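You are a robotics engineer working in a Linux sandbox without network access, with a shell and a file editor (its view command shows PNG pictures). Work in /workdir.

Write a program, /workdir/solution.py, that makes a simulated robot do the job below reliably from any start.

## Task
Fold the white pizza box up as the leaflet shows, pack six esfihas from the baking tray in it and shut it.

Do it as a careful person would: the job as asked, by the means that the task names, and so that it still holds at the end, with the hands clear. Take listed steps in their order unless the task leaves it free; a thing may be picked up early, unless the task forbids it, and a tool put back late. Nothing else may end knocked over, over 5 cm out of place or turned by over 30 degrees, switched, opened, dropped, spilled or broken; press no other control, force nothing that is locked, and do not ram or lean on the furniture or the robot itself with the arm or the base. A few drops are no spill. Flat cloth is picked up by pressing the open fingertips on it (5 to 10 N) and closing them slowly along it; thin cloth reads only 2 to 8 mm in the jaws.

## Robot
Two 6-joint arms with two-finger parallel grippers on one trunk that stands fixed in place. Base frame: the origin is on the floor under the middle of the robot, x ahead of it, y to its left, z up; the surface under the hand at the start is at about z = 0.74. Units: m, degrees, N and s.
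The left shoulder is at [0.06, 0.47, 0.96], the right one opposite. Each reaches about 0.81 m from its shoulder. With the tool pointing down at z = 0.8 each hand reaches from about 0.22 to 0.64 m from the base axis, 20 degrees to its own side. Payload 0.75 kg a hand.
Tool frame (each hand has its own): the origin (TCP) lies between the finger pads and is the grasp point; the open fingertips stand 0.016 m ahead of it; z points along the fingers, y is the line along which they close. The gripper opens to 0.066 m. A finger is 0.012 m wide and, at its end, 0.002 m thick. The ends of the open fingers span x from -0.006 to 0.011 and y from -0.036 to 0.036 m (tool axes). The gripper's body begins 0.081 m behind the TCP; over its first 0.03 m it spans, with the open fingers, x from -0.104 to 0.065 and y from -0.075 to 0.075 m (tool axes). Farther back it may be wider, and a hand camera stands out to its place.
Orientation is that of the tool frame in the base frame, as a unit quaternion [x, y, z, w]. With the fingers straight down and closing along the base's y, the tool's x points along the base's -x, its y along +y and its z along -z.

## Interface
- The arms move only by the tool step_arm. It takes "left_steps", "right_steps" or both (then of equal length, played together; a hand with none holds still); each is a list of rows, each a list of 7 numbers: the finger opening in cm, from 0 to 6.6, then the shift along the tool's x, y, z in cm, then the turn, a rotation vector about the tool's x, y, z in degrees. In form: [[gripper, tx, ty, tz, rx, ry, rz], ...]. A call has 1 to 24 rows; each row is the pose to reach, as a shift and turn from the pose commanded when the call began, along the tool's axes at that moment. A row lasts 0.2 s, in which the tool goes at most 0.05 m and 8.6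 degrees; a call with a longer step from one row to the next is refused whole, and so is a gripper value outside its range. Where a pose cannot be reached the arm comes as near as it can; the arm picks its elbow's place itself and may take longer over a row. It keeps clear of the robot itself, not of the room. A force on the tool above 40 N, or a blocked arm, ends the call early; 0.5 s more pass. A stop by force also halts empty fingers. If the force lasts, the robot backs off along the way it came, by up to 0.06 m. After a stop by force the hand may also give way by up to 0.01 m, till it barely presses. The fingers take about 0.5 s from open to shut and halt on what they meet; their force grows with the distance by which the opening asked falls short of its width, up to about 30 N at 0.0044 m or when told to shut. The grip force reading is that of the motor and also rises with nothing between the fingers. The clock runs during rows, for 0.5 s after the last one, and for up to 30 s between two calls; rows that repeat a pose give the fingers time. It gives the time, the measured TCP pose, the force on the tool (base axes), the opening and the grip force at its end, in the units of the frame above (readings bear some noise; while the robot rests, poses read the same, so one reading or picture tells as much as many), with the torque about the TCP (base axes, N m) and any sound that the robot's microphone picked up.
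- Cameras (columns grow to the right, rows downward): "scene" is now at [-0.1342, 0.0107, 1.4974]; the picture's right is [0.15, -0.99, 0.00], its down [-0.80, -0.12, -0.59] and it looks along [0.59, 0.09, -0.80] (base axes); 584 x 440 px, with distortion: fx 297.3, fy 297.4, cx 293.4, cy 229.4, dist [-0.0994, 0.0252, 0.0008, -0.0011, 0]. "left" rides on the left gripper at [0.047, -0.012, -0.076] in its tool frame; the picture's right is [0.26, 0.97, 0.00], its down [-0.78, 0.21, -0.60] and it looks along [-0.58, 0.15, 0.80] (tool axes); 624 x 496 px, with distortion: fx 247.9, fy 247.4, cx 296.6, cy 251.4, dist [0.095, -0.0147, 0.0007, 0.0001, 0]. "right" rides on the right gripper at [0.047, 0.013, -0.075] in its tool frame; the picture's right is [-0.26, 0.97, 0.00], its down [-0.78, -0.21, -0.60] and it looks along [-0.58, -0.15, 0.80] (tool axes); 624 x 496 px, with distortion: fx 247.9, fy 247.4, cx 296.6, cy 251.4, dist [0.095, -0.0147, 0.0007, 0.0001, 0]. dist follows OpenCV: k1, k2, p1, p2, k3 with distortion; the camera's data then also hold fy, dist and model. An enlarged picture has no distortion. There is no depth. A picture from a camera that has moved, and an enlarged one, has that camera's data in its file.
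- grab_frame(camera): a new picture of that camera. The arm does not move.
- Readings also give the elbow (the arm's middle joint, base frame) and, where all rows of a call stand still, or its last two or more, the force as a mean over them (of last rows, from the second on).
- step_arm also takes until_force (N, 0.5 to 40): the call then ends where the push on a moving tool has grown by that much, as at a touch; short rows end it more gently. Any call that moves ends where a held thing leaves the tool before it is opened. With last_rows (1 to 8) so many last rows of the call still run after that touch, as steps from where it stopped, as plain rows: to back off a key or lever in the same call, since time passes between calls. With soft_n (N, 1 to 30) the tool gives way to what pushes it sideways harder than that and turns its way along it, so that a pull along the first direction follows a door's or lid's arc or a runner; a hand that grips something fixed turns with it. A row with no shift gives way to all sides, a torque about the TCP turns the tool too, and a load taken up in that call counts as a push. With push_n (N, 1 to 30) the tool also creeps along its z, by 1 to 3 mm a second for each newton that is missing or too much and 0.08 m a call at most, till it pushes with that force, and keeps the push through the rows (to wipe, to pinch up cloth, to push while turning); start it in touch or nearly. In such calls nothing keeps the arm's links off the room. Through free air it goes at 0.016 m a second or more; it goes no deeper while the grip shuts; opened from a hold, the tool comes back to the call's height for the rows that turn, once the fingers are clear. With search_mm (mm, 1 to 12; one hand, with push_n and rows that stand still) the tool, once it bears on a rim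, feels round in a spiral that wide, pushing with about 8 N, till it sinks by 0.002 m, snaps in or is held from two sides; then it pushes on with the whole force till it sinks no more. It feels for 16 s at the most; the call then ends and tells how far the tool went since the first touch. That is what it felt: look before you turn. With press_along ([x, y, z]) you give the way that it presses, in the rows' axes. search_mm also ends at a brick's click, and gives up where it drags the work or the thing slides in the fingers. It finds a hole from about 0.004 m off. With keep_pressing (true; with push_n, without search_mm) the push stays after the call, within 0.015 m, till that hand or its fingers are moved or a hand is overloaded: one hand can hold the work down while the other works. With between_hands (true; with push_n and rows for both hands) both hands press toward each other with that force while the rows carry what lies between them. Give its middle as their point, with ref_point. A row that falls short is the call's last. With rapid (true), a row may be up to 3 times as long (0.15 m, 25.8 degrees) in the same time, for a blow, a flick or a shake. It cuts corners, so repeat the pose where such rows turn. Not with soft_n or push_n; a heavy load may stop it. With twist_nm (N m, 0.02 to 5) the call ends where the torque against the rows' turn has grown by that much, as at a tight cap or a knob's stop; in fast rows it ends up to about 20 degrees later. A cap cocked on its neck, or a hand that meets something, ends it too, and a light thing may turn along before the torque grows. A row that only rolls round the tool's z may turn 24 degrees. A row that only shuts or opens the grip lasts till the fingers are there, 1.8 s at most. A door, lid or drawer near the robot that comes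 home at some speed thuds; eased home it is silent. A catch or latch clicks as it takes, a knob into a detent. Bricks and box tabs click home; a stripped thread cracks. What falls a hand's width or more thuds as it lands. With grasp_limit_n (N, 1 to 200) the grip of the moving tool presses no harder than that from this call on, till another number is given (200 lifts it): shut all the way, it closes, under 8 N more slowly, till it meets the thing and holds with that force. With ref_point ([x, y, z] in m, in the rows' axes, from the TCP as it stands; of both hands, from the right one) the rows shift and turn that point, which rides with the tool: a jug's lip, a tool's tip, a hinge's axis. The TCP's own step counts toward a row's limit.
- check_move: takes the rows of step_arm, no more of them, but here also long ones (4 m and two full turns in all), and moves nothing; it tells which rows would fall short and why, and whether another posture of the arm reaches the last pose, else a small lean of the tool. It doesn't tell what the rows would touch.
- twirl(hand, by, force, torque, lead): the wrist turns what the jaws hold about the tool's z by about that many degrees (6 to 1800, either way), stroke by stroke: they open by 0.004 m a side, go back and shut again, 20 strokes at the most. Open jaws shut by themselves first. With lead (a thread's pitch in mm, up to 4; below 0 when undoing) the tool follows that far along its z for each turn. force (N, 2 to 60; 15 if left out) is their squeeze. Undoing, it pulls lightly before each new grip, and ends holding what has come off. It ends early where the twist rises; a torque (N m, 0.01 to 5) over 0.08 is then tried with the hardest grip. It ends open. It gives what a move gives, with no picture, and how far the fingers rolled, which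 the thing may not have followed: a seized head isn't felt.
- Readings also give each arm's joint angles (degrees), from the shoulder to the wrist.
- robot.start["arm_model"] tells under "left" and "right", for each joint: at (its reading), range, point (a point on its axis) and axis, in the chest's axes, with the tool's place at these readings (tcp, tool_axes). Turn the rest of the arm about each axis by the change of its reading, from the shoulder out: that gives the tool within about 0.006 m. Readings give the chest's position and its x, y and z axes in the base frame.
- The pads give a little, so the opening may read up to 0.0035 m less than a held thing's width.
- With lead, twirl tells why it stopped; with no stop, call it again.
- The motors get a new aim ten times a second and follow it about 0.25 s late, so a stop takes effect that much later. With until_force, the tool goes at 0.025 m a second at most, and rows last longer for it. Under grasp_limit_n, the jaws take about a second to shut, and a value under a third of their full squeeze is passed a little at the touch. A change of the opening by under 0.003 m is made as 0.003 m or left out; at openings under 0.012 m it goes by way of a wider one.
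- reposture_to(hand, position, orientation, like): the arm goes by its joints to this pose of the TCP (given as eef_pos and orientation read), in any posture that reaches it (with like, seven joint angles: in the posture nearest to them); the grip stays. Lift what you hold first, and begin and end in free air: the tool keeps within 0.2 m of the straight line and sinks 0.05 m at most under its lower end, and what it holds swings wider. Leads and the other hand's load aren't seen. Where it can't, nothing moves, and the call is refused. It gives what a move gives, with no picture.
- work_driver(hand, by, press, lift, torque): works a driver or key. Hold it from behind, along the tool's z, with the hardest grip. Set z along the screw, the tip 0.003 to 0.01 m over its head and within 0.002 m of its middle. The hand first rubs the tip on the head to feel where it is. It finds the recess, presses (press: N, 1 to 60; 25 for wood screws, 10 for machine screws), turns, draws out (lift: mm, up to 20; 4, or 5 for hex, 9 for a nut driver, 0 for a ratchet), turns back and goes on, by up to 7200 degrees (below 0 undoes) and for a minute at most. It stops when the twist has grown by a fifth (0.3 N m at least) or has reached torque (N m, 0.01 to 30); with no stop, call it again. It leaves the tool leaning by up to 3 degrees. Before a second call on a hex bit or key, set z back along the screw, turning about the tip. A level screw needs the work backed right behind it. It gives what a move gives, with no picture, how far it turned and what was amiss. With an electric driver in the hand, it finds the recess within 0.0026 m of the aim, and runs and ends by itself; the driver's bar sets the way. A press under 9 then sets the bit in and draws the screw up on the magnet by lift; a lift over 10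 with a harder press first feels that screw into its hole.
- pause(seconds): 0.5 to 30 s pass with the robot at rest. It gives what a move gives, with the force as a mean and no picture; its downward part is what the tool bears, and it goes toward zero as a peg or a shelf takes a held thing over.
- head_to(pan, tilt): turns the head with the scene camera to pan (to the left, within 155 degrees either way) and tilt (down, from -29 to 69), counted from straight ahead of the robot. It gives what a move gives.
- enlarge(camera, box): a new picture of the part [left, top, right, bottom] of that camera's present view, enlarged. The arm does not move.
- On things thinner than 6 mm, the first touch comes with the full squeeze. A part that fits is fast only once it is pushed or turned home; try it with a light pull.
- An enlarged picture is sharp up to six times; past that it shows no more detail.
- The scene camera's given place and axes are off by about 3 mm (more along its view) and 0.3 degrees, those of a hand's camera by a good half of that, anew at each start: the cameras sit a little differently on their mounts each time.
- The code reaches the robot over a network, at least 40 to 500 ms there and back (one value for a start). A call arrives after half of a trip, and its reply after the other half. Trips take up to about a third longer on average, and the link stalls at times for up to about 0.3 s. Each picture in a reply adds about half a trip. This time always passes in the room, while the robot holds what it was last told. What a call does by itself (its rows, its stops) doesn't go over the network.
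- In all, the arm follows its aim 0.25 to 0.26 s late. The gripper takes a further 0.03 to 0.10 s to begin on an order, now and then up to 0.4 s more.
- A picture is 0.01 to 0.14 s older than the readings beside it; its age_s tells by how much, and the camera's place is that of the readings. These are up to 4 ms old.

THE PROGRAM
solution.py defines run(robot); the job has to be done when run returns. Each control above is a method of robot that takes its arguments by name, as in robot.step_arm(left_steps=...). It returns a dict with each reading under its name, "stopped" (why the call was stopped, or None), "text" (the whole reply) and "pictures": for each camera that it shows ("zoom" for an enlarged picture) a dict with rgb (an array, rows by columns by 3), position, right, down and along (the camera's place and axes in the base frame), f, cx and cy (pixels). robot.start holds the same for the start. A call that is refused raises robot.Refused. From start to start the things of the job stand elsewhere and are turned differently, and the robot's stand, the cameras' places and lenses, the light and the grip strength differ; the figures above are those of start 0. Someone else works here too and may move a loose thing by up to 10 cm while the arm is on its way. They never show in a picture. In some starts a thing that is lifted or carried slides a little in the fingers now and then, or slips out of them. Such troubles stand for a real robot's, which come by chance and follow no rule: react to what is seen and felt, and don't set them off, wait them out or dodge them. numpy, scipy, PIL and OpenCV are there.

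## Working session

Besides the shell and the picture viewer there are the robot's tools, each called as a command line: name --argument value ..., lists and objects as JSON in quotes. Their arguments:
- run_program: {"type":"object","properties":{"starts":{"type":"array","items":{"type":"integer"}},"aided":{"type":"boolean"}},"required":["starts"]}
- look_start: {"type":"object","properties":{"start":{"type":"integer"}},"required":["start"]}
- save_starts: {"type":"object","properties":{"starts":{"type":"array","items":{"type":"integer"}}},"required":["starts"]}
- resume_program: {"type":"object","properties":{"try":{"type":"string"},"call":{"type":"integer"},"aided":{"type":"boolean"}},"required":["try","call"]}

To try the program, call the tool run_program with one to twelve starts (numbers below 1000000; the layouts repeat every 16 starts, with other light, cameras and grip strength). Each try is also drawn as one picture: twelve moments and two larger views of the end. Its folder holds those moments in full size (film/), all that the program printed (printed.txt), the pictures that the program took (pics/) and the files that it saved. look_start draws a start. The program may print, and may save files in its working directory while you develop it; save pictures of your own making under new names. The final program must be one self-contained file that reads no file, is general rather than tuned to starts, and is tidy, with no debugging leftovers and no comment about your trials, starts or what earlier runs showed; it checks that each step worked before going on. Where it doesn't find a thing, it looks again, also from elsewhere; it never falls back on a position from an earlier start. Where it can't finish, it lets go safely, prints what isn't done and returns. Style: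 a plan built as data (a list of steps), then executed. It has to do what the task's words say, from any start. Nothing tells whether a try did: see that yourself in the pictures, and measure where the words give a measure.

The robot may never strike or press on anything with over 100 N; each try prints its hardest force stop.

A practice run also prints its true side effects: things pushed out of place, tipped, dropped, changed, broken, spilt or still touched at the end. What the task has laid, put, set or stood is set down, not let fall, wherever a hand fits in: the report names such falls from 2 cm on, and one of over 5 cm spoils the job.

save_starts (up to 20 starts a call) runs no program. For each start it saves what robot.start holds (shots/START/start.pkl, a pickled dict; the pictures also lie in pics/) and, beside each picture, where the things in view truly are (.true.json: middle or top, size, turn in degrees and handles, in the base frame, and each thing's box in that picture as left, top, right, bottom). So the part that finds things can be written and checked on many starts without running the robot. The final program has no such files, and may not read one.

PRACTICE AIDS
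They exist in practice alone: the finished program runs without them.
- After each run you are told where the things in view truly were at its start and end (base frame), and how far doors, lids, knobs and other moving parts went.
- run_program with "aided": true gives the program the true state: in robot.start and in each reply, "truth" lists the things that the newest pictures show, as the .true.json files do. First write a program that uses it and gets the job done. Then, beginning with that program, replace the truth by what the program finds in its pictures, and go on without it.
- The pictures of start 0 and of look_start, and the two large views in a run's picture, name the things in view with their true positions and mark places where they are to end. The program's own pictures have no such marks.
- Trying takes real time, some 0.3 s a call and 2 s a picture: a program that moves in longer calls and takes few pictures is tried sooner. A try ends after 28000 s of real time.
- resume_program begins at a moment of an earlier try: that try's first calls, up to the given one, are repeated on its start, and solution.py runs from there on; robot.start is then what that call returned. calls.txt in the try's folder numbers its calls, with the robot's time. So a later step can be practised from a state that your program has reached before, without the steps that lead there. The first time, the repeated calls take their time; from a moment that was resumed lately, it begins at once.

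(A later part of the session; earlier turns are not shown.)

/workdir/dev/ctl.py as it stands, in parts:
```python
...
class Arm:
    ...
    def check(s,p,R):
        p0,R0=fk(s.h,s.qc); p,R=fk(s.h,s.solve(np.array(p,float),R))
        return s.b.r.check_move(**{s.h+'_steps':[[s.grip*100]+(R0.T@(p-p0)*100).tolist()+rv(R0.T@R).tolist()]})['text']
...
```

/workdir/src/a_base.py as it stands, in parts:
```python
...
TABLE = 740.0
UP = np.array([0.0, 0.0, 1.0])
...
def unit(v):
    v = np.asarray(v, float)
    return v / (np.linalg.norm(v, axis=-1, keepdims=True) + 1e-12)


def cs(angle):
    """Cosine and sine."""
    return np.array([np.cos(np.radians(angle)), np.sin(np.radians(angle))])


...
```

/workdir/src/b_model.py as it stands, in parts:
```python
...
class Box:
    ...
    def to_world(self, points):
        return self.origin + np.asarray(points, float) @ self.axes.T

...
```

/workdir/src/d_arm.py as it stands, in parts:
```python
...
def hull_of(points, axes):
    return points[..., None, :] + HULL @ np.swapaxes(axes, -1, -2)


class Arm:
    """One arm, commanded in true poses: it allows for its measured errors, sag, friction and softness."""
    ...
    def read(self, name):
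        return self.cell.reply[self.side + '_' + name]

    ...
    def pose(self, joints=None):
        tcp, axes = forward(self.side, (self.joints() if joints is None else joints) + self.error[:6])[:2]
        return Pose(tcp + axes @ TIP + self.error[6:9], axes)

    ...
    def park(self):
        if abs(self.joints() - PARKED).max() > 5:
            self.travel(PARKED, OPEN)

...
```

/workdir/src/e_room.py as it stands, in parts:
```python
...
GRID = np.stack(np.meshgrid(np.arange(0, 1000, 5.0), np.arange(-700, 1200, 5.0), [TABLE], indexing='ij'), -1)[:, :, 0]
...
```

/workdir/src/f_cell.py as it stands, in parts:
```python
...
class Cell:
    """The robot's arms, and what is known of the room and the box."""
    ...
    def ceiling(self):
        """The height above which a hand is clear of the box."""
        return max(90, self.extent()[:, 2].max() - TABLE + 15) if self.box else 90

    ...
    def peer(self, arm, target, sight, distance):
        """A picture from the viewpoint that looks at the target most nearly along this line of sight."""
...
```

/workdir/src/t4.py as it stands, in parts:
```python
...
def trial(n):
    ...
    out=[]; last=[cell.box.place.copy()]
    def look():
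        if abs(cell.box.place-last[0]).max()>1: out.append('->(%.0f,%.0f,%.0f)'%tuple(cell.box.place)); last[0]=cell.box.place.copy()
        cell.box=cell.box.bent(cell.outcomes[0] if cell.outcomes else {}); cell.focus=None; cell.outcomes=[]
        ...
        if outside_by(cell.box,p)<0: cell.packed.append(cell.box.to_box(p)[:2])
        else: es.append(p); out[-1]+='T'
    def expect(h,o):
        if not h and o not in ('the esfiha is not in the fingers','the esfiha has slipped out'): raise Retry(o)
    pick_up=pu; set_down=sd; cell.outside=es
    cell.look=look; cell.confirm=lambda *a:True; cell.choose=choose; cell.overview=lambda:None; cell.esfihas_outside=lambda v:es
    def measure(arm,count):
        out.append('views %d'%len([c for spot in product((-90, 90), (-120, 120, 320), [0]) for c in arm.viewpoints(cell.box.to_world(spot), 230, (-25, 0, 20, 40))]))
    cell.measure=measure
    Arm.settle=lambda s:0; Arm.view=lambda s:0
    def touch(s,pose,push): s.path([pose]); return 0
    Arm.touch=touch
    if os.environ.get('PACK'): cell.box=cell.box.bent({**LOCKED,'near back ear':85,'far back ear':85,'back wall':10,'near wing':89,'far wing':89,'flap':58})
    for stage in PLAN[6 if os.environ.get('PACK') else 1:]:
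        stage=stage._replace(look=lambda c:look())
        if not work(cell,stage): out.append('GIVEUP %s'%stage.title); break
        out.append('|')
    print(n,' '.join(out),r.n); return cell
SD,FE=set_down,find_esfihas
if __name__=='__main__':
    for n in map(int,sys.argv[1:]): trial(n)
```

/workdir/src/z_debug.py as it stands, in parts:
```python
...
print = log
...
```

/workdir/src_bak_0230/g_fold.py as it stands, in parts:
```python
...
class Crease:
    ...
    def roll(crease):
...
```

```bash
sleep 240; cat /tmp/before.txt; echo; cat /tmp/after.txt; cat /tmp/bash_jobs.1000/e6adede68ab8/rc; nproc
```

```text
  1 again: the strip is not in the fingers
  1 0 fbe+2 fs+18 fs+14 fs+6 fs+17 ->(420,140,-5) nbe+14 ns+10 ns+13 ->(460,220,15) ns+12 ns+11 | nfe+14 nbe+17 ->(330,220,0) ffe+12 fbe+31 | fw+3 ->(310,400,0) fw+12 fw+15 fw+12 fw+24 | ->(370,400,0) bw+15 | ->(290,400,-5) fw+10 fw+10 ->(290,400,-35) nw+21 nw+17 ->(310,380,-10) f+12 | ->(350,20,-15) views 76 R24 R20 R8 R4 R4 R4 | S+22 ->(352,28,-15) | 476
  1 again: the strip is not in the fingers
  1 1 ffe+14 fs+13 fs+6 fs+6 fs+3 ->(430,300,-5) nfe+12 ns+16 ns+13 ->(410,280,25) ns+13 ns+18 | nfe+23 ->(430,280,5) nbe+13 ->(390,300,5) ffe+12 fbe+30 | fw+9 ->(370,440,0) fw+12 fw+15 fw+18 fw+28 | bw+17 | ->(270,440,-10) fw+11 fw+12 ->(290,440,-35) nw+22 nw+16 ->(330,440,0) f+12 | ->(360,240,-10) views 17 L4 L8 L4 L28 L24 R4T L4 | S+13 ->(361,247,-10) | 490
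  1 again: the strip is not in the fingers
  1 2 fbe+13 fs+3 fs+14 fs+9 fs+13 ->(420,140,0) nbe+12 ns+11 ns+11 ->(390,240,25) ns+8 ns+13 | nfe+20 ->(410,240,0) nbe+13 ->(350,240,0) ffe+12 fbe+31 | fw+5 ->(340,420,0) fw+12 fw+16 fw+15 fw+26 | bw+13 | fw+4 fw+10 ->(350,420,-25) nw+19 nw+12 ->(350,420,0) f+14 | ->(350,80,-10) views 59 R24 L4* R24 L4* R24 R16 R8 R4 | S+25 ->(351,88,-10) | 489
  1 again: the strip is not in the fingers
  1 3 fbe+4 ->(340,120,10) fs+12 fs+12 fs+11 fs+18 ->(390,220,0) nfe+7 ->(380,240,15) ns+11 ns+13 ->(380,420,-45) ns+12 ns+12 | ->(380,400,10) nfe+16 ->(400,420,-5) nbe+12 ->(360,420,-5) ffe+28 fbe+31 | fw+18 fw+14 fw+17 fw+17 fw+27 | bw+17 | ->(270,400,-10) fw+11 fw+12 ->(270,400,-35) nw+20 nw+20 ->(320,400,0) f+12 | ->(340,40,-5) views 74 R28 R20 R12 R4 R4 R4 | S+20 ->(341,48,-5) | 494
  1 again: the strip is not in the fingers
  1 4 fbe+8 ->(280,620,-15) fs+21 fs+13 fs+13 ->(310,640,-15) fs+14 ->(420,640,5) nfe+12 ns+1 ns+13 ->(440,640,-20) ns+13 ns+14 | nfe+11 nbe+24 ffe+26 ->(390,640,0) fbe+13 | fw+13 fw+25 fw+24 fw+14 fw+27 | bw+10 | ->(250,500,-15) fw+12 fw+20 ->(260,500,-40) nw+21 nw+16 ->(330,440,0) f+12 | ->(360,140,-10) views 42 L8 L20 L28 R24 L4* R24 R16 | S+21 ->(361,148,-10) | 487
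  1 again: the strip is not in the fingers
  1 5 nbe+18 ->(390,340,-5) ffe+12 fs+10 fs+3 fs+3 ->(390,280,5) fs+12 ->(510,240,5) ns+11 ns+8 ns+3 ns+1 | nfe+15 nbe+22 ->(350,240,0) ffe+12 fbe+31 | ->(390,320,0) fw+14 ->(370,440,0) fw+12 fw+15 fw+18 fw+28 | bw+17 | ->(470,140,30) fw+12 fw+12 ->(520,80,15) nw+13 nw+14 f+22 | ->(420,100,-15) ->(380,60,-20) views 71 R24 L4* R24 L4* R24 R20 R4 R4 | S+10 ->(383,67,-20) | 507
  1 again: the strip is not in the fingers
  1 6 fbe-1 ->(390,140,15) fs+13 fs+13 fs+9 fs+15 ->(420,160,0) nbe+11 ns+9 ns+13 ->(460,220,15) ns+12 ns+11 | nfe+14 nbe+17 ->(330,220,0) ffe+12 fbe+31 | fw+3 ->(310,400,0) fw+12 fw+15 fw+12 fw+24 | ->(370,400,0) bw+15 | ->(290,400,-5) fw+10 fw+10 ->(290,400,-35) nw+21 nw+17 ->(310,380,-10) f+12 | ->(340,40,-15) views 70 R28 R24 R12 R4 R4 R4 | S+22 ->(342,48,-15) | 485
  1 again: the strip is not in the fingers
  1 7 ffe+8 nfe+2 ->(360,340,15) fs+13 fs+13 fs+12 fs+10 ns+10 ->(400,340,15) ns+12 ->(420,320,25) ns+13 ns+19 | nfe+26 ->(420,320,0) nbe+12 ffe+10 fbe+13 | fw+12 ->(370,440,0) fw+12 fw+15 fw+18 fw+28 | bw+17 | ->(280,420,-10) fw+10 fw+14 ->(280,420,-35) nw+22 nw+18 ->(330,420,0) f+13 | ->(330,200,0) views 25 L4 L12 L28 L28 R28 L4* R28 | S+17 ->(330,208,0) | 487
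  1 again: the strip is not in the fingers
  1 8 fbe+17 ->(410,200,25) fs+12 fs+13 fs+11 fs+19 ->(450,220,0) nfe+13 ns+2 ns+13 ns+7 ns+9 | nfe+22 nbe+17 ->(330,220,0) ffe+12 fbe+31 | fw+3 ->(310,400,0) fw+12 fw+15 fw+12 fw+24 | ->(370,400,0) bw+15 | ->(290,400,-5) fw+10 fw+10 ->(290,400,-35) nw+21 nw+17 ->(320,400,0) f+12 | ->(360,140,-10) views 42 L20 L28 L4* R24 L4* R24 L4* R24 R16 | S+21 ->(361,148,-10) | 510
  1 again: the strip is not in the fingers
  1 9 fbe+16 fs+15 fs+18 fs+12 fs+21 ->(410,140,0) nbe+11 ns+10 ns+12 ->(410,140,30) ns+7 ns+15 | ->(410,140,0) nfe+14 nbe+18 ->(330,220,0) ffe+12 fbe+31 | fw+3 ->(310,400,0) fw+12 fw+15 fw+12 fw+24 | ->(370,400,0) bw+15 | ->(270,400,-10) fw+11 fw+12 ->(290,400,-35) nw+21 nw+17 ->(320,400,0) f+12 | ->(340,40,-5) views 74 R28 R20 R12 R24 R4 R4 | S+20 ->(341,48,-5) | 485
  1 again: the strip is not in the fingers
  1 10 fbe+8 fs+3 fs+11 nbe+7 ->(390,240,5) fs+8 fs+11 nfe+5 ns+10 ns+4 ->(450,260,15) ns+12 ns+15 | nfe+20 nbe+14 ->(360,260,0) ffe+13 fbe+31 | fw+8 ->(340,420,0) fw+12 fw+16 fw+15 fw+26 | bw+13 | fw+4 fw+10 ->(350,420,-25) nw+19 nw+12 ->(350,400,0) f+15 | ->(330,40,-5) views 73 R28 R20 R12 R4 R4 R4 | S+20 ->(331,48,-5) | 470
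  1 again: the strip is not in the fingers
  1 11 fbe+3 ->(380,260,25) fs+5 fs+19 fs+15 fs+19 ->(420,300,5) nfe+9 ns+15 ns+13 ->(400,300,25) ns+11 ns+20 | nfe+26 ->(430,280,10) nbe+12 ->(380,280,0) ffe+12 fbe+29 | fw+9 ->(370,440,0) fw+12 fw+15 fw+18 fw+28 | bw+17 | ->(270,440,-10) fw+11 fw+12 ->(270,440,-35) nw+20 nw+18 ->(330,440,0) f+12 | ->(340,160,-5) views 34 L8 L4 L28 L24 R28 R20 | S+21 ->(341,168,-5) | 485
  1 again: the strip is not in the fingers
  1 12 fbe+10 fs+4 fs+13 fs+7 fs+17 nfe+4 ns+4 ns+8 ->(450,260,15) ns+12 ns+15 | nfe+20 nbe+14 ->(360,260,0) ffe+13 fbe+31 | fw+8 ->(340,420,0) fw+12 fw+16 fw+15 fw+26 | bw+13 | fw+4 fw+10 ->(350,420,-25) nw+19 nw+12 ->(350,420,0) f+14 | ->(340,80,-10) views 58 R24 L4* R24 L4* R24 R16 R4 R4 | S+25 ->(341,88,-10) | 471
  1 again: the strip is not in the fingers
  1 13 fbe+7 fs+12 fs+12 fs-4 fs+14 nbe+4 ->(450,160,10) ns+12 ns+14 ns+5 ns+7 | nfe+7 nbe+20 ->(330,220,0) ffe+12 fbe+31 | fw+3 ->(310,400,0) fw+12 fw+15 fw+12 fw+24 | ->(370,400,0) bw+15 | ->(290,400,-5) fw+10 fw+10 ->(290,400,-35) nw+21 nw+17 ->(320,400,0) f+12 | ->(350,80,-10) views 59 L20 R24 L4* R24 R16 R8 R4 | S+25 ->(351,88,-10) | 478
  1 again: the strip is not in the fingers
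  1 14 ffe+3 nbe+13 ->(390,340,5) fs+9 fs+9 fs+5 fs+6 nfe+6 ns+10 ns+4 ->(420,340,25) ns+14 ns+19 | nfe+27 nbe+3 ffe+3 fbe+31 | ->(420,340,0) fw+14 ->(370,440,0) fw+12 fw+15 fw+18 fw+28 | bw+17 | ->(280,420,-10) fw+10 fw+14 ->(280,420,-35) nw+22 nw+18 ->(330,420,0) f+13 | ->(360,140,-10) views 42 L20 L12 L28 R24 L4* R24 R16 | S+21 ->(361,148,-10) | 490
  1 again: the strip is not in the fingers
  1 15 fbe+10 fs+14 fs+16 fs+13 fs+17 ->(420,160,-5) nbe+13 ns+8 ns+12 ->(450,260,15) ns+12 ns+15 | nfe+20 nbe+14 ->(360,260,0) ffe+13 fbe+31 | fw+8 ->(340,420,0) fw+12 fw+16 fw+15 fw+26 | bw+13 | fw+4 fw+10 ->(350,420,-25) nw+19 nw+12 ->(330,380,-10) f+14 | ->(340,40,-10) views 70 R28 R24 R12 R4 R4 R4 | S+25 ->(341,48,-10) | 458

  1 again: the strip is not in the fingers
  1 0 fbe+2 fs+18 fs+14 fs+6 fs+17 ->(420,140,-5) nbe+14 ns+10 ns+13 ->(460,220,15) ns+12 ns+11 | nfe+14 nbe+17 ->(330,220,0) ffe+12 fbe+31 | fw+3 ->(310,400,0) fw+12 fw+15 fw+12 fw+24 | ->(370,400,0) bw+15 | ->(290,400,-5) fw+10 fw+10 ->(290,400,-35) nw+21 nw+17 ->(310,380,-10) f+12 | ->(350,20,-15) views 76 R24 R20 R8 R4 R4 R4 | S+22 ->(352,28,-15) | 476
  1 again: the strip is not in the fingers
  1 1 ffe+14 fs+13 fs+6 fs+6 fs+3 ->(430,300,-5) nfe+12 ns+16 ns+13 ->(410,280,25) ns+13 ns+18 | nfe+23 ->(430,280,5) nbe+13 ->(390,300,5) ffe+12 fbe+30 | fw+9 ->(370,440,0) fw+12 fw+15 fw+18 fw+28 | bw+17 | ->(270,440,-10) fw+11 fw+12 ->(290,440,-35) nw+22 nw+16 ->(330,440,0) f+12 | ->(360,240,-10) views 17 L4 L8 L4 L28 L24 R4T L4 | S+13 ->(361,247,-10) | 490
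  1 again: the strip is not in the fingers
  1 2 fbe+13 fs+3 fs+14 fs+9 fs+13 ->(420,140,0) nbe+12 ns+11 ns+11 ->(390,240,25) ns+8 ns+13 | nfe+20 ->(410,240,0) nbe+13 ->(350,240,0) ffe+12 fbe+31 | fw+5 ->(340,420,0) fw+12 fw+16 fw+15 fw+26 | bw+13 | fw+4 fw+10 ->(350,420,-25) nw+19 nw+12 ->(350,420,0) f+14 | ->(350,80,-10) views 59 R24 L4* R24 L4* R24 R16 R8 R4 | S+25 ->(351,88,-10) | 489
  1 again: the strip is not in the fingers
  1 3 fbe+6 ->(350,120,10) fs+12 fs+15 fs+11 fs+17 ->(400,200,5) nfe+6 ns+5 ns+11 ->(350,460,-45) ns+14 ns+13 | ->(360,440,15) nfe+13 ->(400,440,-5) nbe+12 ->(360,440,-5) ffe+30 fbe+30 | fw+18 fw+16 fw+18 fw+17 fw+26 | bw+18 | ->(270,440,-10) fw+11 fw+12 ->(270,440,-35) nw+20 nw+18 ->(320,400,-5) f+12 | ->(340,40,-5) views 74 R28 R20 R12 R4 R4 R4 | S+20 ->(341,48,-5) | 485
  1 again: the strip is not in the fingers
  1 4 fbe+13 ->(280,620,-15) fs+21 fs+13 fs+13 ->(310,640,-15) fs+14 ->(420,640,5) nfe+12 ns+1 ns+13 ->(440,640,-20) ns+13 ns+14 | nfe+11 nbe+24 ffe+26 ->(390,640,0) fbe+13 | fw+13 fw+25 fw+24 fw+14 fw+27 | bw+10 | ->(250,500,-15) fw+12 fw+20 ->(260,500,-40) nw+21 nw+16 ->(330,440,0) f+12 | ->(360,140,-10) views 42 L8 L20 L28 R24 L4* R24 R16 | S+21 ->(361,148,-10) | 487
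  1 again: the strip is not in the fingers
  1 5 nbe+18 ->(390,340,-5) ffe+12 fs+10 fs+3 fs+3 ->(390,280,5) fs+12 ->(510,240,5) ns+11 ns+8 ns+3 ns+1 | nfe+15 nbe+22 ->(350,240,0) ffe+12 fbe+31 | ->(390,320,0) fw+14 ->(370,440,0) fw+12 fw+15 fw+18 fw+28 | bw+17 | ->(470,140,30) fw+12 fw+12 ->(520,80,15) nw+13 nw+14 f+22 | ->(420,100,-15) ->(380,60,-20) views 71 R24 L4* R24 L4* R24 R20 R4 R4 | S+10 ->(383,67,-20) | 507
  1 again: the strip is not in the fingers
  1 6 fbe-1 ->(390,140,15) fs+13 fs+13 fs+9 fs+15 ->(420,160,0) nbe+11 ns+9 ns+13 ->(460,220,15) ns+12 ns+11 | nfe+14 nbe+17 ->(330,220,0) ffe+12 fbe+31 | fw+3 ->(310,400,0) fw+12 fw+15 fw+12 fw+24 | ->(370,400,0) bw+15 | ->(290,400,-5) fw+10 fw+10 ->(290,400,-35) nw+21 nw+17 ->(310,380,-10) f+12 | ->(340,40,-15) views 70 R28 R24 R12 R4 R4 R4 | S+22 ->(342,48,-15) | 485
  1 again: the strip is not in the fingers
  1 7 ffe+14 nfe+2 ->(360,340,15) fs+13 fs+13 fs+12 fs+10 ns+10 ->(400,340,15) ns+12 ->(420,320,25) ns+13 ns+19 | nfe+26 ->(420,320,0) nbe+12 ffe+10 fbe+24 | fw+12 ->(370,440,0) fw+12 fw+15 fw+18 fw+28 | bw+17 | ->(290,440,-5) fw+9 fw+14 ->(290,440,-35) nw+22 nw+16 ->(330,440,0) f+12 | ->(330,200,0) views 25 L4 L12 L28 L28 R28 L4* R28 | S+17 ->(330,208,0) | 487
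  1 again: the strip is not in the fingers
  1 8 fbe+17 ->(410,200,25) fs+12 fs+13 fs+11 fs+19 ->(450,220,0) nfe+13 ns+2 ns+13 ns+7 ns+9 | nfe+22 nbe+17 ->(330,220,0) ffe+12 fbe+31 | fw+3 ->(310,400,0) fw+12 fw+15 fw+12 fw+24 | ->(370,400,0) bw+15 | ->(290,400,-5) fw+10 fw+10 ->(290,400,-35) nw+21 nw+17 ->(320,400,0) f+12 | ->(360,140,-10) views 42 L20 L28 L4* R24 L4* R24 L4* R24 R16 | S+21 ->(361,148,-10) | 510
  1 again: the strip is not in the fingers
  1 9 fbe+16 fs+15 fs+18 fs+12 fs+21 ->(420,140,0) nbe+12 ns+11 ns+11 ->(410,140,30) ns+7 ns+15 | ->(410,140,0) nfe+14 nbe+18 ->(330,220,0) ffe+12 fbe+31 | fw+3 ->(310,400,0) fw+12 fw+15 fw+12 fw+24 | ->(370,400,0) bw+15 | ->(270,400,-10) fw+11 fw+12 ->(290,400,-35) nw+21 nw+17 ->(320,400,0) f+12 | ->(340,40,-5) views 74 R28 R20 R12 R24 R4 R4 | S+20 ->(341,48,-5) | 485
  1 again: the strip is not in the fingers
  1 10 fbe+8 fs+3 fs+11 fs+4 fs+16 nfe+6 ns+3 ns+15 ns+9 ns+15 | nfe+20 nbe+14 ->(360,260,0) ffe+13 fbe+31 | fw+8 ->(340,420,0) fw+12 fw+16 fw+15 fw+26 | bw+13 | fw+4 fw+10 ->(350,420,-25) nw+19 nw+12 ->(350,400,0) f+15 | ->(330,40,-5) views 73 R28 R20 R12 R4 R4 R4 | S+20 ->(331,48,-5) | 440
  1 again: the strip is not in the fingers
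  1 11 ffe+4 fs+5 fs+13 fs+6 fs+13 nfe+2 ns+3 ->(410,280,10) ns+12 ->(400,300,25) ns+11 ns+20 | nfe+26 ->(430,280,10) nbe+12 ->(380,280,0) ffe+12 fbe+29 | fw+9 ->(370,440,0) fw+12 fw+15 fw+18 fw+28 | bw+17 | ->(270,440,-10) fw+11 fw+12 ->(270,440,-35) nw+20 nw+18 ->(330,440,0) f+12 | ->(340,160,-5) views 34 L8 L4 L28 L24 R28 R20 | S+21 ->(341,168,-5) | 476
  1 again: the strip is not in the fingers
  1 12 fbe+10 fs+4 fs+13 fs+7 fs+17 nfe+4 ns+4 ns+8 ->(450,260,15) ns+12 ns+15 | nfe+20 nbe+14 ->(360,260,0) ffe+13 fbe+31 | fw+8 ->(340,420,0) fw+12 fw+16 fw+15 fw+26 | bw+13 | fw+4 fw+10 ->(350,420,-25) nw+19 nw+12 ->(350,420,0) f+14 | ->(340,80,-10) views 58 R24 L4* R24 L4* R24 R16 R4 R4 | S+25 ->(341,88,-10) | 471
  1 again: the strip is not in the fingers
  1 13 fbe+7 fs+12 fs+12 fs+5 fs+14 nbe+4 ->(450,160,10) ns+12 ns+14 ns+5 ns+7 | nfe+7 nbe+20 ->(330,220,0) ffe+12 fbe+31 | fw+3 ->(310,400,0) fw+12 fw+15 fw+12 fw+24 | ->(370,400,0) bw+15 | ->(290,400,-5) fw+10 fw+10 ->(290,400,-35) nw+21 nw+17 ->(320,400,0) f+12 | ->(350,80,-10) views 59 L20 R24 L4* R24 R16 R8 R4 | S+25 ->(351,88,-10) | 478
  1 again: the strip is not in the fingers
  1 14 ffe+11 nbe+13 ->(390,340,5) fs+9 fs+9 fs+5 fs+6 nfe+6 ns+10 ns+4 ->(420,340,25) ns+14 ns+19 | nfe+27 nbe+3 ffe+8 fbe+31 | ->(420,340,0) fw+14 ->(370,440,0) fw+12 fw+15 fw+18 fw+28 | bw+17 | ->(280,420,-10) fw+10 fw+14 ->(280,420,-35) nw+22 nw+18 ->(330,420,0) f+13 | ->(360,140,-10) views 42 L20 L12 L28 R24 L4* R24 R16 | S+21 ->(361,148,-10) | 490
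  1 again: the strip is not in the fingers
  1 15 fbe+10 fs+14 fs+16 fs+13 fs+17 ->(420,160,-5) nbe+13 ns+8 ns+12 ->(450,260,15) ns+12 ns+15 | nfe+20 nbe+14 ->(360,260,0) ffe+13 fbe+31 | fw+8 ->(340,420,0) fw+12 fw+16 fw+15 fw+26 | bw+13 | fw+4 fw+10 ->(350,420,-25) nw+19 nw+12 ->(330,380,-10) f+14 | ->(340,40,-10) views 70 R28 R24 R12 R4 R4 R4 | S+25 ->(341,48,-10) | 458
0
2
```

```bash
cd /workdir/src
cat > t9.py <<'E'
"""Offline: clearance of all commanded paths from the true leaflet wedge."""
import traceback
src9=open('/workdir/src/t4.py').read().split("if __name__")[0]
src9=src9.replace("""    def look():
""","""    sheet=GRID[cell.room.leaflet<0]; A,B=(sheet[(sheet@(-1,.7*s,0)).argmax()] for s in (1,-1)); t=unit(A-B); nrm=np.cross(t,UP); W=np.linalg.norm(A-B); worst={}
    def wedge(p):
        h=p[...,2]-TABLE; d=(p-A)@nrm; al=(p-(A+B)/2)@t
        return np.max([(0.5*h-d)*.9, abs(al)-210, h-265, d-193],0)
    def dense(H): return np.concatenate([H]+[(H+np.roll(H,k,-2))/2 for k in range(1,8)],-2)
    oset=r.set
    def nset(h,*a):
        q0=np.delete(r.s[h+'_joint angles'],2); oset(h,*a); q1=np.delete(r.s[h+'_joint angles'],2)
        c=wedge(dense(hull_of(*getattr(cell,h).pose(np.linspace(q0,q1,int(abs(q1-q0).max()/4)+2))[:2]))).min()
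        if c<12:
            who='/'.join([x.name for x in traceback.extract_stack() if x.name not in ('send','call','path','move','press_on','nset','step_arm','reposture_to','go','travel','<lambda>','attempt','work','trial','<module>')][-3:]); worst[who]=min(worst.get(who,99),round(c))
    r.set=nset; cell.worst=worst; cell.W=W
    def realmeasure(arm,count):
        global align_camera
        align_camera=lambda *a:True; arm.fit=lambda *a,**k:0; Cell.measure(cell,arm,count+1)
    Arm.view=lambda s:0
    realmeasure(cell.left,8)
    def look():
        spot, o = (cell.focus.spot * [1, 1, 0], cell.focus.out) if cell.focus else (0 * UP, np.array([0.0, -1, 0]))
        cell.right.park()
        for slant in ((25, -35) if cell.outcomes else (0,)): cell.peer(cell.left, cell.box.to_world(spot + 10 * UP), -cs(slant) @ [UP, cell.box.axes @ o], cell.ceiling() + 140)
""").replace("cell.measure=measure","cell.measure=realmeasure").replace("print(n,' '.join(out),r.n)","print(n,'W %.0f'%W,[o for o in out if 'GIVE' in o],worst,flush=True)").replace("'the esfiha has slipped out')","'the esfiha has slipped out','the strip is not in the fingers')")
exec(src9)
for n in map(int,sys.argv[1:]): trial(n)
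E
(OMP_NUM_THREADS=1 python t9.py 3 4 7 11 13 14 0 1 > /tmp/o1 2>&1 & OMP_NUM_THREADS=1 python t9.py 6 8 9 10 12 15 2 5 > /tmp/o2 2>&1; wait); cat /tmp/o1 /tmp/o2 | cut -c1-600
```

```text
3 W 410 [] {'move_box': 4, 'move_box/fingers': 7, 'look/peer/reposture': 10}
4 W 400 [] {'lever_side/lift_ear/pry': 8, 'look/peer/reposture': 8, 'move_box/approach/reposture': 12}
7 W 407 [] {}
11 W 407 [] {'realmeasure/measure/reposture': 9, 'pry/touch/touch': 6, 'lever_side/lift_ear/pry': 1, 'lift_ear/pry/fingers': 6, 'move_box': 9, 'move_box/fingers': 10, 'begin/approach/reposture': 10}
13 W 409 [] {'bite_side/slide_in': 12, 'bite_side': 10}
14 W 410 [] {'lever_side/lift_ear/pry': 3}
0 W 409 [] {}
1 W 407 [] {}
6 W 397 [] {'realmeasure/measure/reposture': 12}
8 W 405 [] {}
9 W 410 [] {'move_box': 3, 'move_box/fingers': 9}
10 W 400 [] {}
12 W 407 [] {}
15 W 407 [] {}
2 W 410 [] {}
5 W 413 [] {'realmeasure/measure/reposture': 9}
```

```bash
cd /workdir/runs; sed -n 72,86p 123_start18/log.txt | cut -c1-230; echo; sed -n 193,204p 123_start16/log.txt | cut -c1-230; echo; sed -n 63,74p 123_start20/log.txt | cut -c1-230; echo; sed -n 630,668p 123_start6/log.txt | cut -c1-200
```

```text
   129 pry l @ 122 5 68 e -1 2 -0 F -4 3 -1 g 66.1 0N  box 294 131 -9  
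 LOOK 135 pic 32 t 254 place 295 131 -8 d 1.0 -0.2 0.9 fs=43 
STEP bite_side far side call 135 real 480
 hover fs 102 35 +1 +1 139 pic 34 t 261 place 296 132 -8 d 1.5 0.6 0.8  
   140 slide_in l @ 129 38 40 e 0 1 0 F 3 -2 2 g 35.7 0N  box 294 131 -9  
   141 slide_in l @ 115 38 6 e -0 0 1 F -0 0 3 g 17.8 1N fs=42 box 294 131 -9  
   142 bite_side l @ 106 37 8 e -1 1 -6 F 10 -7 -4 g 4.2 2N fs=63 box 294 132 -9  
   143 bite_side l @ 97 38 5 e -4 0 -1 F -2 2 2 g 2.4 25N fs=134 fbe=0 box 290 131 -9  ['stopped in row 12 (left hand): the force on the tool passed its limit at 52 N (the readings are from after the stop); the comman
again: stopped in row 12 (left hand): the force on the tool passed its limit at 52 N (the readings are from after the stop); the commanded pose is now the measured one
   144 fingers l @ 102 38 11 e 4 -0 6 F 0 2 5 g 17.8 0N fs=112 fbe=4 box 289 131 -9  
   145 let_go l @ 94 39 47 e 3 3 1 F 4 -4 -5 g 18.2 0N fs=72 fbe=10 box 264 135 -8  
   146 fingers l @ 93 39 48 e 2 3 2 F 2 -3 -3 g 66.1 0N  box 264 135 -8  
 LOOK 152 pic 37 t 286 place 264 134 -8 d 0.1 -1.1 0.4 fs=69 ffe=-0 fbe=8 
STEP draw_over far side call 152 real 555
 MOVE

   308 pry l @ -117 1 4 e -8 0 1 F -10 8 12 g 65.9 1N  box 420 167 -6  
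   309 pry l @ -118 0 2 e -1 -0 2 F -5 4 26 g 65.9 0N  box 420 167 -6  
   310 fingers l @ -114 -0 2 e 3 -0 2 F -2 2 22 g 56.6 2N  box 420 167 -6  
   311 pry l @ -111 -1 9 e 1 -1 1 F -5 4 25 g 53.8 8N ns=34 box 420 167 -6  
   312 pry l @ -108 -1 14 e 1 -1 1 F -9 7 27 g 51.5 4N ns=50 box 420 167 -6  
   313 pry l @ -104 -1 18 e 2 -1 1 F -8 7 24 g 47.2 6N ns=66 box 420 167 -6  
   314 pry l @ -100 -2 20 e 1 -2 1 F -8 6 25 g 43.7 7N ns=79 box 420 167 -6  
   315 pry l @ -112 -0 19 e 7 -2 -0 F 4 -3 2 g 38.2 3N ns=65 box 431 166 -5  ['stopped in row 1 (left hand): the force on the tool passed its limit at 40 N (the readings are from after the stop); the command
again: stopped in row 1 (left hand): the force on the tool passed its limit at 40 N (the readings are from after the stop); the commanded pose is now the measured one
   316 fingers l @ -114 -2 24 e 0 -1 4 F 1 -0 6 g 51.1 0N ns=37 box 433 166 -5  
   317 let_go l @ -82 -1 61 e 0 -0 1 F -9 5 2 g 51.9 0N  box 433 166 -5  
   318 fingers l @ -81 -1 61 e 1 -0 0 F -8 5 2 g 65.9 0N  box 433 166 -5  

   119 pry l @ 126 67 68 e 0 -2 -1 F -1 0 -4 g 66.0 0N  box 308 543 -30  
 LOOK 125 pic 31 t 232 place 307 542 -30 d -0.7 -1.9 -0.1 fs=37 
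STEP bite_side far side call 125 real 441
 hover fs 102 70 -1 +1 129 pic 33 t 240 place 308 543 -30 d -0.1 -0.9 -0.2  
   130 slide_in l @ 129 68 37 e -0 -0 0 F 2 -0 3 g 38.9 0N  box 308 543 -30  
   131 slide_in l @ 118 68 6 e 0 -0 2 F 1 -1 7 g 20.8 0N  box 308 543 -30  
   132 bite_side l @ 106 69 12 e -2 -0 -4 F 8 -1 -4 g 3.6 8N fs=62 box 307 545 -31  
   133 bite_side l @ 98 70 6 e -3 -1 -0 F -1 0 1 g 2.3 30N fs=134 fbe=-0 box 303 545 -31  ['stopped in row 12 (left hand): the force on the tool passed its limit at 40 N (the readings are from after the stop); the comman
again: stopped in row 12 (left hand): the force on the tool passed its limit at 40 N (the readings are from after the stop); the commanded pose is now the measured one
   134 fingers l @ 102 71 11 e 4 1 6 F -2 -0 10 g 17.5 0N fs=113 fbe=3 box 303 545 -31  
   135 let_go l @ 103 71 45 e 1 -0 0 F 3 2 -6 g 18.8 2N fs=101 fbe=10 box 270 564 -31 8 
   136 fingers l @ 102 70 46 e 1 1 1 F 1 2 -0 g 66.0 0N fs=70 box 272 563 -30  

 confirm right True 980 pic 247 t 1656 place 335 44 -6 d 1.8 -0.7 -0.1  BAD f 55/59
   981 lift_lid r @ 1 -81 75 e -1 -2 1 F 1 1 3 g 25.4 0N  box 333 45 -6  
   982 lift_lid r @ -3 -88 54 e -2 -2 -2 F -5 -10 19 g 23.4 0N fw=91 box 336 51 -6  
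   983 lift_lid l @ -2 260 162 e -1 208 67 F -1 1 -5 g 50.2 0N l=10 box 337 52 -6  
   984 lift_lid l @ 1 71 107 e 2 18 12 F 1 -0 4 g 50.2 0N wt=91 bw=91 l=32 nbe=90 box 337 52 -6  
   985 lift_lid l @ 1 57 95 e 2 5 0 F -4 6 3 g 50.2 0N iw=88 l=46 box 337 52 -6  
   986 lift_lid r @ 0 -87 70 e 2 -1 -0 F 3 3 -6 g 25.4 0N fw=89 box 336 50 -5  
   987 hold_front r @ 0 -125 44 e 3 -1 0 F -2 -4 5 g 25.4 0N  box 336 50 -5  
   988 settle r @ -1 -126 42 e 1 -1 -1 F 1 1 3 g 25.4 0N  box 336 50 -5  
   989 settle r @ -2 -124 42 e 1 -0 -1 F -0 -1 -3 g 25.4 0N  box 336 49 -5  
   990 settle r @ -2 -125 42 e 1 -2 -1 F 2 4 -6 g 25.4 0N  box 336 49 -5  
   991 hold_front r @ -0 -105 41 e 3 -4 -2 F -3 -6 4 g 25.7 1N  box 337 52 -5  
   992 hold_front r @ -4 -105 28 e -0 -2 -2 F -4 -5 9 g 25.7 4N  box 337 52 -5  
   993 bear r @ -3 -105 28 e 0 -0 -0 F -3 -0 5 g 26.1 4N l=48 box 337 52 -5  
   994 guide_flap l @ 1 21 83 e 2 2 1 F -4 5 3 g 50.2 0N l=69 box 337 51 -5  
   995 lower_lid l @ 2 18 80 e 3 4 1 F -6 9 7 g 50.5 1N l=71 box 337 51 -5  
   996 lower_lid l @ 2 16 80 e 5 6 4 F -5 15 12 g 50.8 2N f=58 box 338 51 -5  
   997 pivot r @ -4 -104 29 e 1 -0 -3 F -1 -1 3 g 23.8 18N  box 339 50 -5  ['stopped in row 1 (right hand): the held thing left the tool; the commanded pose is now the measured one']
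   998 pivot r @ -5 -104 32 e 2 -1 0 F -1 -4 0 g 17.2 4N f=76 l=68 box 340 49 -5  
   999 lower_lid l @ 2 18 85 e 7 4 7 F 0 9 15 g 50.8 1N  box 340 49 -5  
   1000 pivot r @ -5 -104 32 e 1 -2 -1 F -2 -6 5 g 13.2 3N f=101 l=71 box 340 48 -5  
   1001 lower_lid l @ 1 16 78 e 6 4 3 F -2 10 9 g 49.8 0N f=104 l=73 box 340 48 -5  
   1002 lower_lid l @ 2 14 76 e 7 6 6 F -5 20 15 g 50.8 2N f=106 box 340 48 -5  
   1003 pivot r @ -4 -104 31 e 2 -4 -1 F 3 3 -0 g 15.8 4N f=100 l=76 box 340 46 -6  
   1004 lower_lid l @ 1 11 69 e 6 2 4 F -2 9 9 g 49.8 0N f=102 l=79 box 340 46 -6  
   1005 lower_lid l @ 0 9 66 e 5 1 5 F -1 9 8 g 49.5 0N l=81 box 340 46 -6  
   1006 lower_lid l @ 1 8 65 e 6 1 8 F -5 15 16 g 50.5 1N  box 340 46 -6  
again: the flap does not go in
   1007 shut_lid l @ -5 17 72 e -0 -1 -0 F 4 -5 -4 g 50.2 0N bw=86 f=98 l=86 box 340 46 -6  
   1008 shut_lid r @ -4 -119 44 e 1 -3 -1 F 3 4 -4 g 23.8 0N f=75 l=81 box 341 44 -6  
   1009 shut_lid r @ -3 -227 70 e 2 -1 -0 F 4 3 -4 g 23.8 0N f=60 box 341 44 -6  
   1010 shut_lid l @ -7 166 120 e -1 -1 1 F 4 -2 -4 g 50.2 0N bw=53 l=51 nbe=86 box 341 44 -6  
   1011 fingers r @ -3 -227 71 e 2 -1 0 F 3 3 -4 g 66.0 0N  box 341 44 -6  
   1012 swing_to r @ -3 -225 358 e -0 2 -1 F 3 3 1 g 66.0 0N fbe=88 box 341 44 -6  
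   1014 fingers l @ -7 166 120 e -1 -0 1 F 3 -2 -2 g 66.0 0N  box 341 44 -6  
 LID 1019 pic 249 t 1728 place 345 44 -6 d 3.6 0.5 0.1 bw=14 l=93 f=-0 
STEP shut_lid call 1019 real 2445
 confirm right True 1025 pic 251 t 1739 place 343 43 -6 d 1.7 -0.8 0.0  BAD f -0/59 l 93/51
   1026 lift_lid r @ 2 -80 75 e 0 -1 1 F 1 0 2 g 24.8 0N  box 341 44 -6  
```

```bash
cd /workdir/runs; for d in 123_start*; do echo "== $d: $(tail -1 $d/printed.txt | cut -c1-40)"; grep -h "^again" $d/log.txt | cut -c1-110 | sort | uniq -c; done
```

```text
== 123_start14: done calls 1058 real 2634 iw=87 wt=92 fw
== 123_start16: done calls 1105 real 2564 ns=90 nfe=90 f
      1 again: stopped in row 1 (left hand): the force on the tool passed its limit at 40 N (the readings are from aft
      1 again: the esfiha has moved
== 123_start17: done calls 1143 real 2449 fs=90 fw=89 wt
== 123_start18: done calls 1087 real 2636 fw=89 wt=94 iw
      1 again: stopped in row 12 (left hand): the force on the tool passed its limit at 52 N (the readings are from af
      1 again: the esfiha has moved
== 123_start19: done calls 875 real 2246 wt=91 iw=88 fw=
      9 again: no esfiha is seen within reach
      1 again: stopped in row 1 (left hand): the arm was blocked (hand on something outside); the commanded pose is no
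      1 again: stopped in row 4 (left hand): the force on the tool passed its limit at 40 N (the readings are from aft
      1 again: the box is not seen
== 123_start20: done calls 1074 real 2608 fw=89 wt=94 iw
      1 again: something is in the way
      1 again: stopped in row 12 (left hand): the force on the tool passed its limit at 40 N (the readings are from af
      1 again: the esfiha has moved
== 123_start23: done calls 1078 real 2468 fw=89 wt=92 iw
      1 again: the box has moved
      1 again: the esfiha has moved
== 123_start24: done calls 1085 real 2402 nfe=90 ns=90 f
== 123_start26: done calls 1054 real 2489 nfe=90 ns=90 f
      1 again: the box has moved
== 123_start27: done calls 991 real 2473 nfe=90 fw=89 wt
== 123_start29: done calls 1086 real 2492 nfe=90 ns=91 f
== 123_start6: done calls 1062 real 2544 fw=89 nfe=90 w
      1 again: the flap does not go in
```

```bash
cd /workdir/runs; for d in 123_start*; do echo -n "$d: "; awk '/^STEP/{b=($2=="bite_side")} b&&/ bite_side l/&&/s=1[0-9][0-9]/{match($0,/[fn]s=1[0-9]+/); printf "%s F(%s %s %s) ", substr($0,RSTART,RLENGTH),$13,$14,$15} b&&/LOOK/{match($0,/[fn]s=[0-9]+/); printf "-> %s | ", substr($0,RSTART,RLENGTH)}' $d/log.txt; echo; done; grep -h -A9 "^STEP draw_over far side" 123_start24/log.txt 123_start18/log.txt| cut -c1-160 | head -50
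```

```text
123_start14: fs=137 F(-2 2 19) -> fs=69 | ns=133 F(-4 1 12) -> ns=72 | 
123_start16: fs=136 F(-1 1 17) -> fs=51 | fs=136 F(0 0 14) -> fs=73 | ->  | ns=137 F(-6 2 17) -> ns=71 | 
123_start17: fs=137 F(-3 2 21) -> fs=71 | ->  | ns=123 F(-10 2 22) -> ns=68 | 
123_start18: fs=134 F(-2 2 2) -> fs=69 | ns=137 F(-10 7 16) -> ns=72 | 
123_start19: fs=136 F(-2 -0 17) -> fs=71 | ns=134 F(-4 -0 14) -> ns=73 | 
123_start20: fs=134 F(-1 0 1) -> fs=71 | ->  | ns=134 F(-8 -2 18) -> ns=72 | 
123_start23: fs=138 F(-7 2 25) -> fs=72 | ns=136 F(-10 4 17) -> ns=73 | 
123_start24: fs=137 F(-3 1 19) -> fs=70 | ns=137 F(-8 6 17) -> ns=73 | 
123_start26: fs=137 F(-3 -0 20) -> fs=73 | ns=131 F(-6 1 16) -> ns=71 | 
123_start27: fs=137 F(-2 2 19) -> fs=73 | ns=137 F(-8 3 20) -> ns=74 | 
123_start29: fs=137 F(-3 2 19) -> fs=70 | ns=137 F(-9 6 17) -> ns=73 | 
123_start6: fs=137 F(-1 0 16) -> fs=69 | ->  | ns=136 F(-7 6 17) -> ns=73 | 
STEP draw_over far side call 151 real 447
 hover fs 102 0 +1 +1 155 pic 38 t 243 place 423 211 29 d 1.3 -1.2 -0.5  
   156 draw_over l @ 91 -2 16 e 1 0 1 F 0 -1 2 g 65.5 0N  box 422 212 29  
   157 touch l @ 90 -4 12 e -0 -1 1 F 2 -0 3 g 65.5 0N  box 422 212 29  
   158 settle l @ 88 -2 10 e -2 0 -1 F 0 -0 2 g 65.5 0N  box 422 212 29  
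   159 settle l @ 90 -1 11 e -0 2 -0 F -8 3 2 g 65.5 0N  box 422 212 29  
   160 settle l @ 91 -4 11 e 1 -1 -0 F 1 -0 -3 g 65.5 0N  box 422 212 29  
   161 touch l @ 90 -2 5 e -0 1 6 F -5 3 16 g 65.9 1N  box 422 212 29  
   162 draw_over l @ 90 -2 5 e -0 1 1 F -6 2 24 g 65.7 0N  box 422 212 29  
   163 draw_over l @ 84 -2 10 e -1 1 0 F 8 -4 12 g 55.3 0N fs=84 box 423 213 29  
--
STEP draw_over far side call 152 real 555
 MOVE
 hover fs 102 0 +1 +1 156 pic 39 t 295 place 264 136 -8 d -0.1 0.9 0.3  
   157 move_box l @ 108 2 18 e 1 0 0 F 2 -1 2 g 32.2 0N  box 264 135 -8  
   158 move_box l @ 108 2 18 e -1 -0 0 F 8 -6 -1 g 1.8 25N fs=70 box 263 135 -8  
   159 fingers l @ 108 2 18 e -1 -0 0 F 8 -6 0 g 1.8 25N  box 263 135 -8  
   160 move_box l @ 109 3 17 e -1 1 -0 F -10 6 1 g 1.8 25N  box 318 140 -6  
   161 move_box l @ 128 2 67 e 0 0 -0 F -14 9 0 g 31.8 0N  box 319 140 -6  
   162 fingers l @ 129 2 65 e 1 -0 -2 F 8 -6 0 g 65.8 0N  box 319 140 -6  
 LOOK 166 pic 41 t 313 place 318 141 -5 d -0.9 0.7 0.9  
STEP draw_over far side call 166 real 613
 hover fs 102 0 +1 +1 170 pic 43 t 317 place 319 141 -5 d -0.2 0.4 0.9  
   171 draw_over l @ 89 2 15 e -0 0 -0 F 1 -2 2 g 65.8 0N  box 319 140 -6  
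   172 touch l @ 89 2 11 e -1 1 -0 F -2 0 3 g 65.8 0N  box 319 140 -6  
   173 touch l @ 88 3 4 e -1 1 5 F -9 7 13 g 66.1 0N  box 319 140 -6  
   174 draw_over l @ 88 3 4 e -1 1 1 F -1 3 28 g 65.8 0N  box 319 140 -6  
   175 draw_over l @ 82 3 9 e -1 1 1 F 4 -4 12 g 57.0 0N fs=84 box 322 140 -6  
   176 draw_over l @ 77 3 16 e -1 2 0 F 3 -3 13 g 51.8 0N fs=102 box 322 140 -6  
   177 draw_over l @ 70 3 19 e -0 1 -1 F 1 2 24 g 40.6 0N fs=122 fbe=1 box 321 139 -6  
   178 draw_over l @ 67 2 15 e 1 -0 -0 F 2 -0 22 g 29.0 1N ffe=-4 fs=136 fbe=-3 box 322 139 -6  
--
STEP draw_over far side call 190 real 693
 MOVE
 hover fs 102 0 +1 +1 194 pic 48 t 363 place 283 146 -8 d 0.8 -0.0 0.2  
   195 move_box l @ 106 0 19 e -0 -0 1 F 2 -1 2 g 31.8 0N  box 282 146 -8  
   196 move_box l @ 106 1 19 e -1 -0 1 F -6 6 4 g 2.1 26N  box 281 146 -8  
   197 fingers l @ 105 0 19 e -1 -0 1 F -6 5 3 g 1.8 25N  box 282 146 -8  
   198 move_box l @ 106 1 19 e -2 0 1 F -9 6 4 g 1.8 24N  box 318 141 -6  
   199 move_box l @ 119 1 71 e -0 0 1 F -1 1 -4 g 31.8 0N  box 318 141 -6  
   200 fingers l @ 119 1 71 e -0 0 1 F -1 1 1 g 65.8 0N  box 318 141 -6  
 LOOK 204 pic 50 t 378 place 317 141 -5 d -0.5 -0.1 0.9  
STEP draw_over far side call 204 real 738
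 hover fs 102 0 +1 +1 208 pic 52 t 382 place 318 141 -5 d 0.2 -0.6 0.9  
   209 draw_over l @ 89 0 15 e -0 -0 0 F 2 -2 2 g 65.8 0N  box 318 141 -6  
   210 touch l @ 90 1 11 e 0 0 0 F -0 -0 3 g 65.8 0N  box 318 141 -6  
   211 touch l @ 88 3 4 e -1 1 5 F -5 7 12 g 66.1 0N  box 318 140 -6  
   212 draw_over l @ 89 3 4 e -1 1 1 F -6 6 26 g 66.1 0N  box 318 140 -6  
   213 draw_over l @ 79 2 9 e 1 0 1 F 6 -6 10 g 49.3 0N fs=93 box 323 138 -5  
   214 draw_over l @ 74 2 14 e -0 1 1 F 4 -4 10 g 45.1 0N fs=111 box 322 139 -5  
```

save_starts --starts '[5000,5001,5002,5003,5004,5005,5006,5007,5008,5009,5010,5011,5012,5013,5014,5015,5016,5017,5018,5019]'

```text
shots/5000: start.pkl, pics/000_scene.true.json, pics/000_right.true.json, pics/000_left.true.json
shots/5001: start.pkl, pics/000_scene.true.json, pics/000_right.true.json, pics/000_left.true.json
shots/5002: start.pkl, pics/000_scene.true.json, pics/000_right.true.json, pics/000_left.true.json
shots/5003: start.pkl, pics/000_scene.true.json, pics/000_right.true.json, pics/000_left.true.json
shots/5004: start.pkl, pics/000_scene.true.json, pics/000_right.true.json, pics/000_left.true.json
shots/5005: start.pkl, pics/000_scene.true.json, pics/000_right.true.json, pics/000_left.true.json
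shots/5006: start.pkl, pics/000_scene.true.json, pics/000_right.true.json, pics/000_left.true.json
shots/5007: start.pkl, pics/000_scene.true.json, pics/000_right.true.json, pics/000_left.true.json
shots/5008: start.pkl, pics/000_scene.true.json, pics/000_right.true.json, pics/000_left.true.json
shots/5009: start.pkl, pics/000_scene.true.json, pics/000_right.true.json, pics/000_left.true.json
shots/5010: start.pkl, pics/000_scene.true.json, pics/000_right.true.json, pics/000_left.true.json
shots/5011: start.pkl, pics/000_scene.true.json, pics/000_right.true.json, pics/000_left.true.json
shots/5012: start.pkl, pics/000_scene.true.json, pics/000_right.true.json, pics/000_left.true.json
shots/5013: start.pkl, pics/000_scene.true.json, pics/000_right.true.json, pics/000_left.true.json
shots/5014: start.pkl, pics/000_scene.true.json, pics/000_right.true.json, pics/000_left.true.json
shots/5015: start.pkl, pics/000_scene.true.json, pics/000_right.true.json, pics/000_left.true.json
shots/5016: start.pkl, pics/000_scene.true.json, pics/000_right.true.json, pics/000_left.true.json
shots/5017: start.pkl, pics/000_scene.true.json, pics/000_right.true.json, pics/000_left.true.json
shots/5018: start.pkl, pics/000_scene.true.json, pics/000_right.true.json, pics/000_left.true.json
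shots/5019: start.pkl, pics/000_scene.true.json, pics/000_right.true.json, pics/000_left.true.json
```

save_starts --starts '[5020,5021,5022,5023,5024,5025,5026,5027,5028,5029,5030,5031,5032,5033,5034,5035,5036,5037,5038,5039]'

```text
shots/5020: start.pkl, pics/000_scene.true.json, pics/000_right.true.json, pics/000_left.true.json
shots/5021: start.pkl, pics/000_scene.true.json, pics/000_right.true.json, pics/000_left.true.json
shots/5022: start.pkl, pics/000_scene.true.json, pics/000_right.true.json, pics/000_left.true.json
shots/5023: start.pkl, pics/000_scene.true.json, pics/000_right.true.json, pics/000_left.true.json
shots/5024: start.pkl, pics/000_scene.true.json, pics/000_right.true.json, pics/000_left.true.json
shots/5025: start.pkl, pics/000_scene.true.json, pics/000_right.true.json, pics/000_left.true.json
shots/5026: start.pkl, pics/000_scene.true.json, pics/000_right.true.json, pics/000_left.true.json
shots/5027: start.pkl, pics/000_scene.true.json, pics/000_right.true.json, pics/000_left.true.json
shots/5028: start.pkl, pics/000_scene.true.json, pics/000_right.true.json, pics/000_left.true.json
shots/5029: start.pkl, pics/000_scene.true.json, pics/000_right.true.json, pics/000_left.true.json
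shots/5030: start.pkl, pics/000_scene.true.json, pics/000_right.true.json, pics/000_left.true.json
shots/5031: start.pkl, pics/000_scene.true.json, pics/000_right.true.json, pics/000_left.true.json
shots/5032: start.pkl, pics/000_scene.true.json, pics/000_right.true.json, pics/000_left.true.json
shots/5033: start.pkl, pics/000_scene.true.json, pics/000_right.true.json, pics/000_left.true.json
shots/5034: start.pkl, pics/000_scene.true.json, pics/000_right.true.json, pics/000_left.true.json
shots/5035: start.pkl, pics/000_scene.true.json, pics/000_right.true.json, pics/000_left.true.json
shots/5036: start.pkl, pics/000_scene.true.json, pics/000_right.true.json, pics/000_left.true.json
shots/5037: start.pkl, pics/000_scene.true.json, pics/000_right.true.json, pics/000_left.true.json
shots/5038: start.pkl, pics/000_scene.true.json, pics/000_right.true.json, pics/000_left.true.json
shots/5039: start.pkl, pics/000_scene.true.json, pics/000_right.true.json, pics/000_left.true.json
```

```bash
cd /workdir/runs; grep -h "STOCK" 123_start*/log.txt | python -c "
import sys,re,collections
c=collections.Counter()
for l in sys.stdin:
    m=re.match(r' STOCK \d+ (\[.*?\]) (\d+) true',l); p=eval(m.group(1)); c[(len(p),int(m.group(2)))]+=1
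print(sorted(c.items()))"
```

```text
[((0, 0), 11), ((0, 5), 1), ((0, 6), 24), ((1, 5), 15), ((2, 4), 16), ((3, 3), 12), ((4, 2), 16), ((5, 1), 13), ((6, 0), 11)]
```

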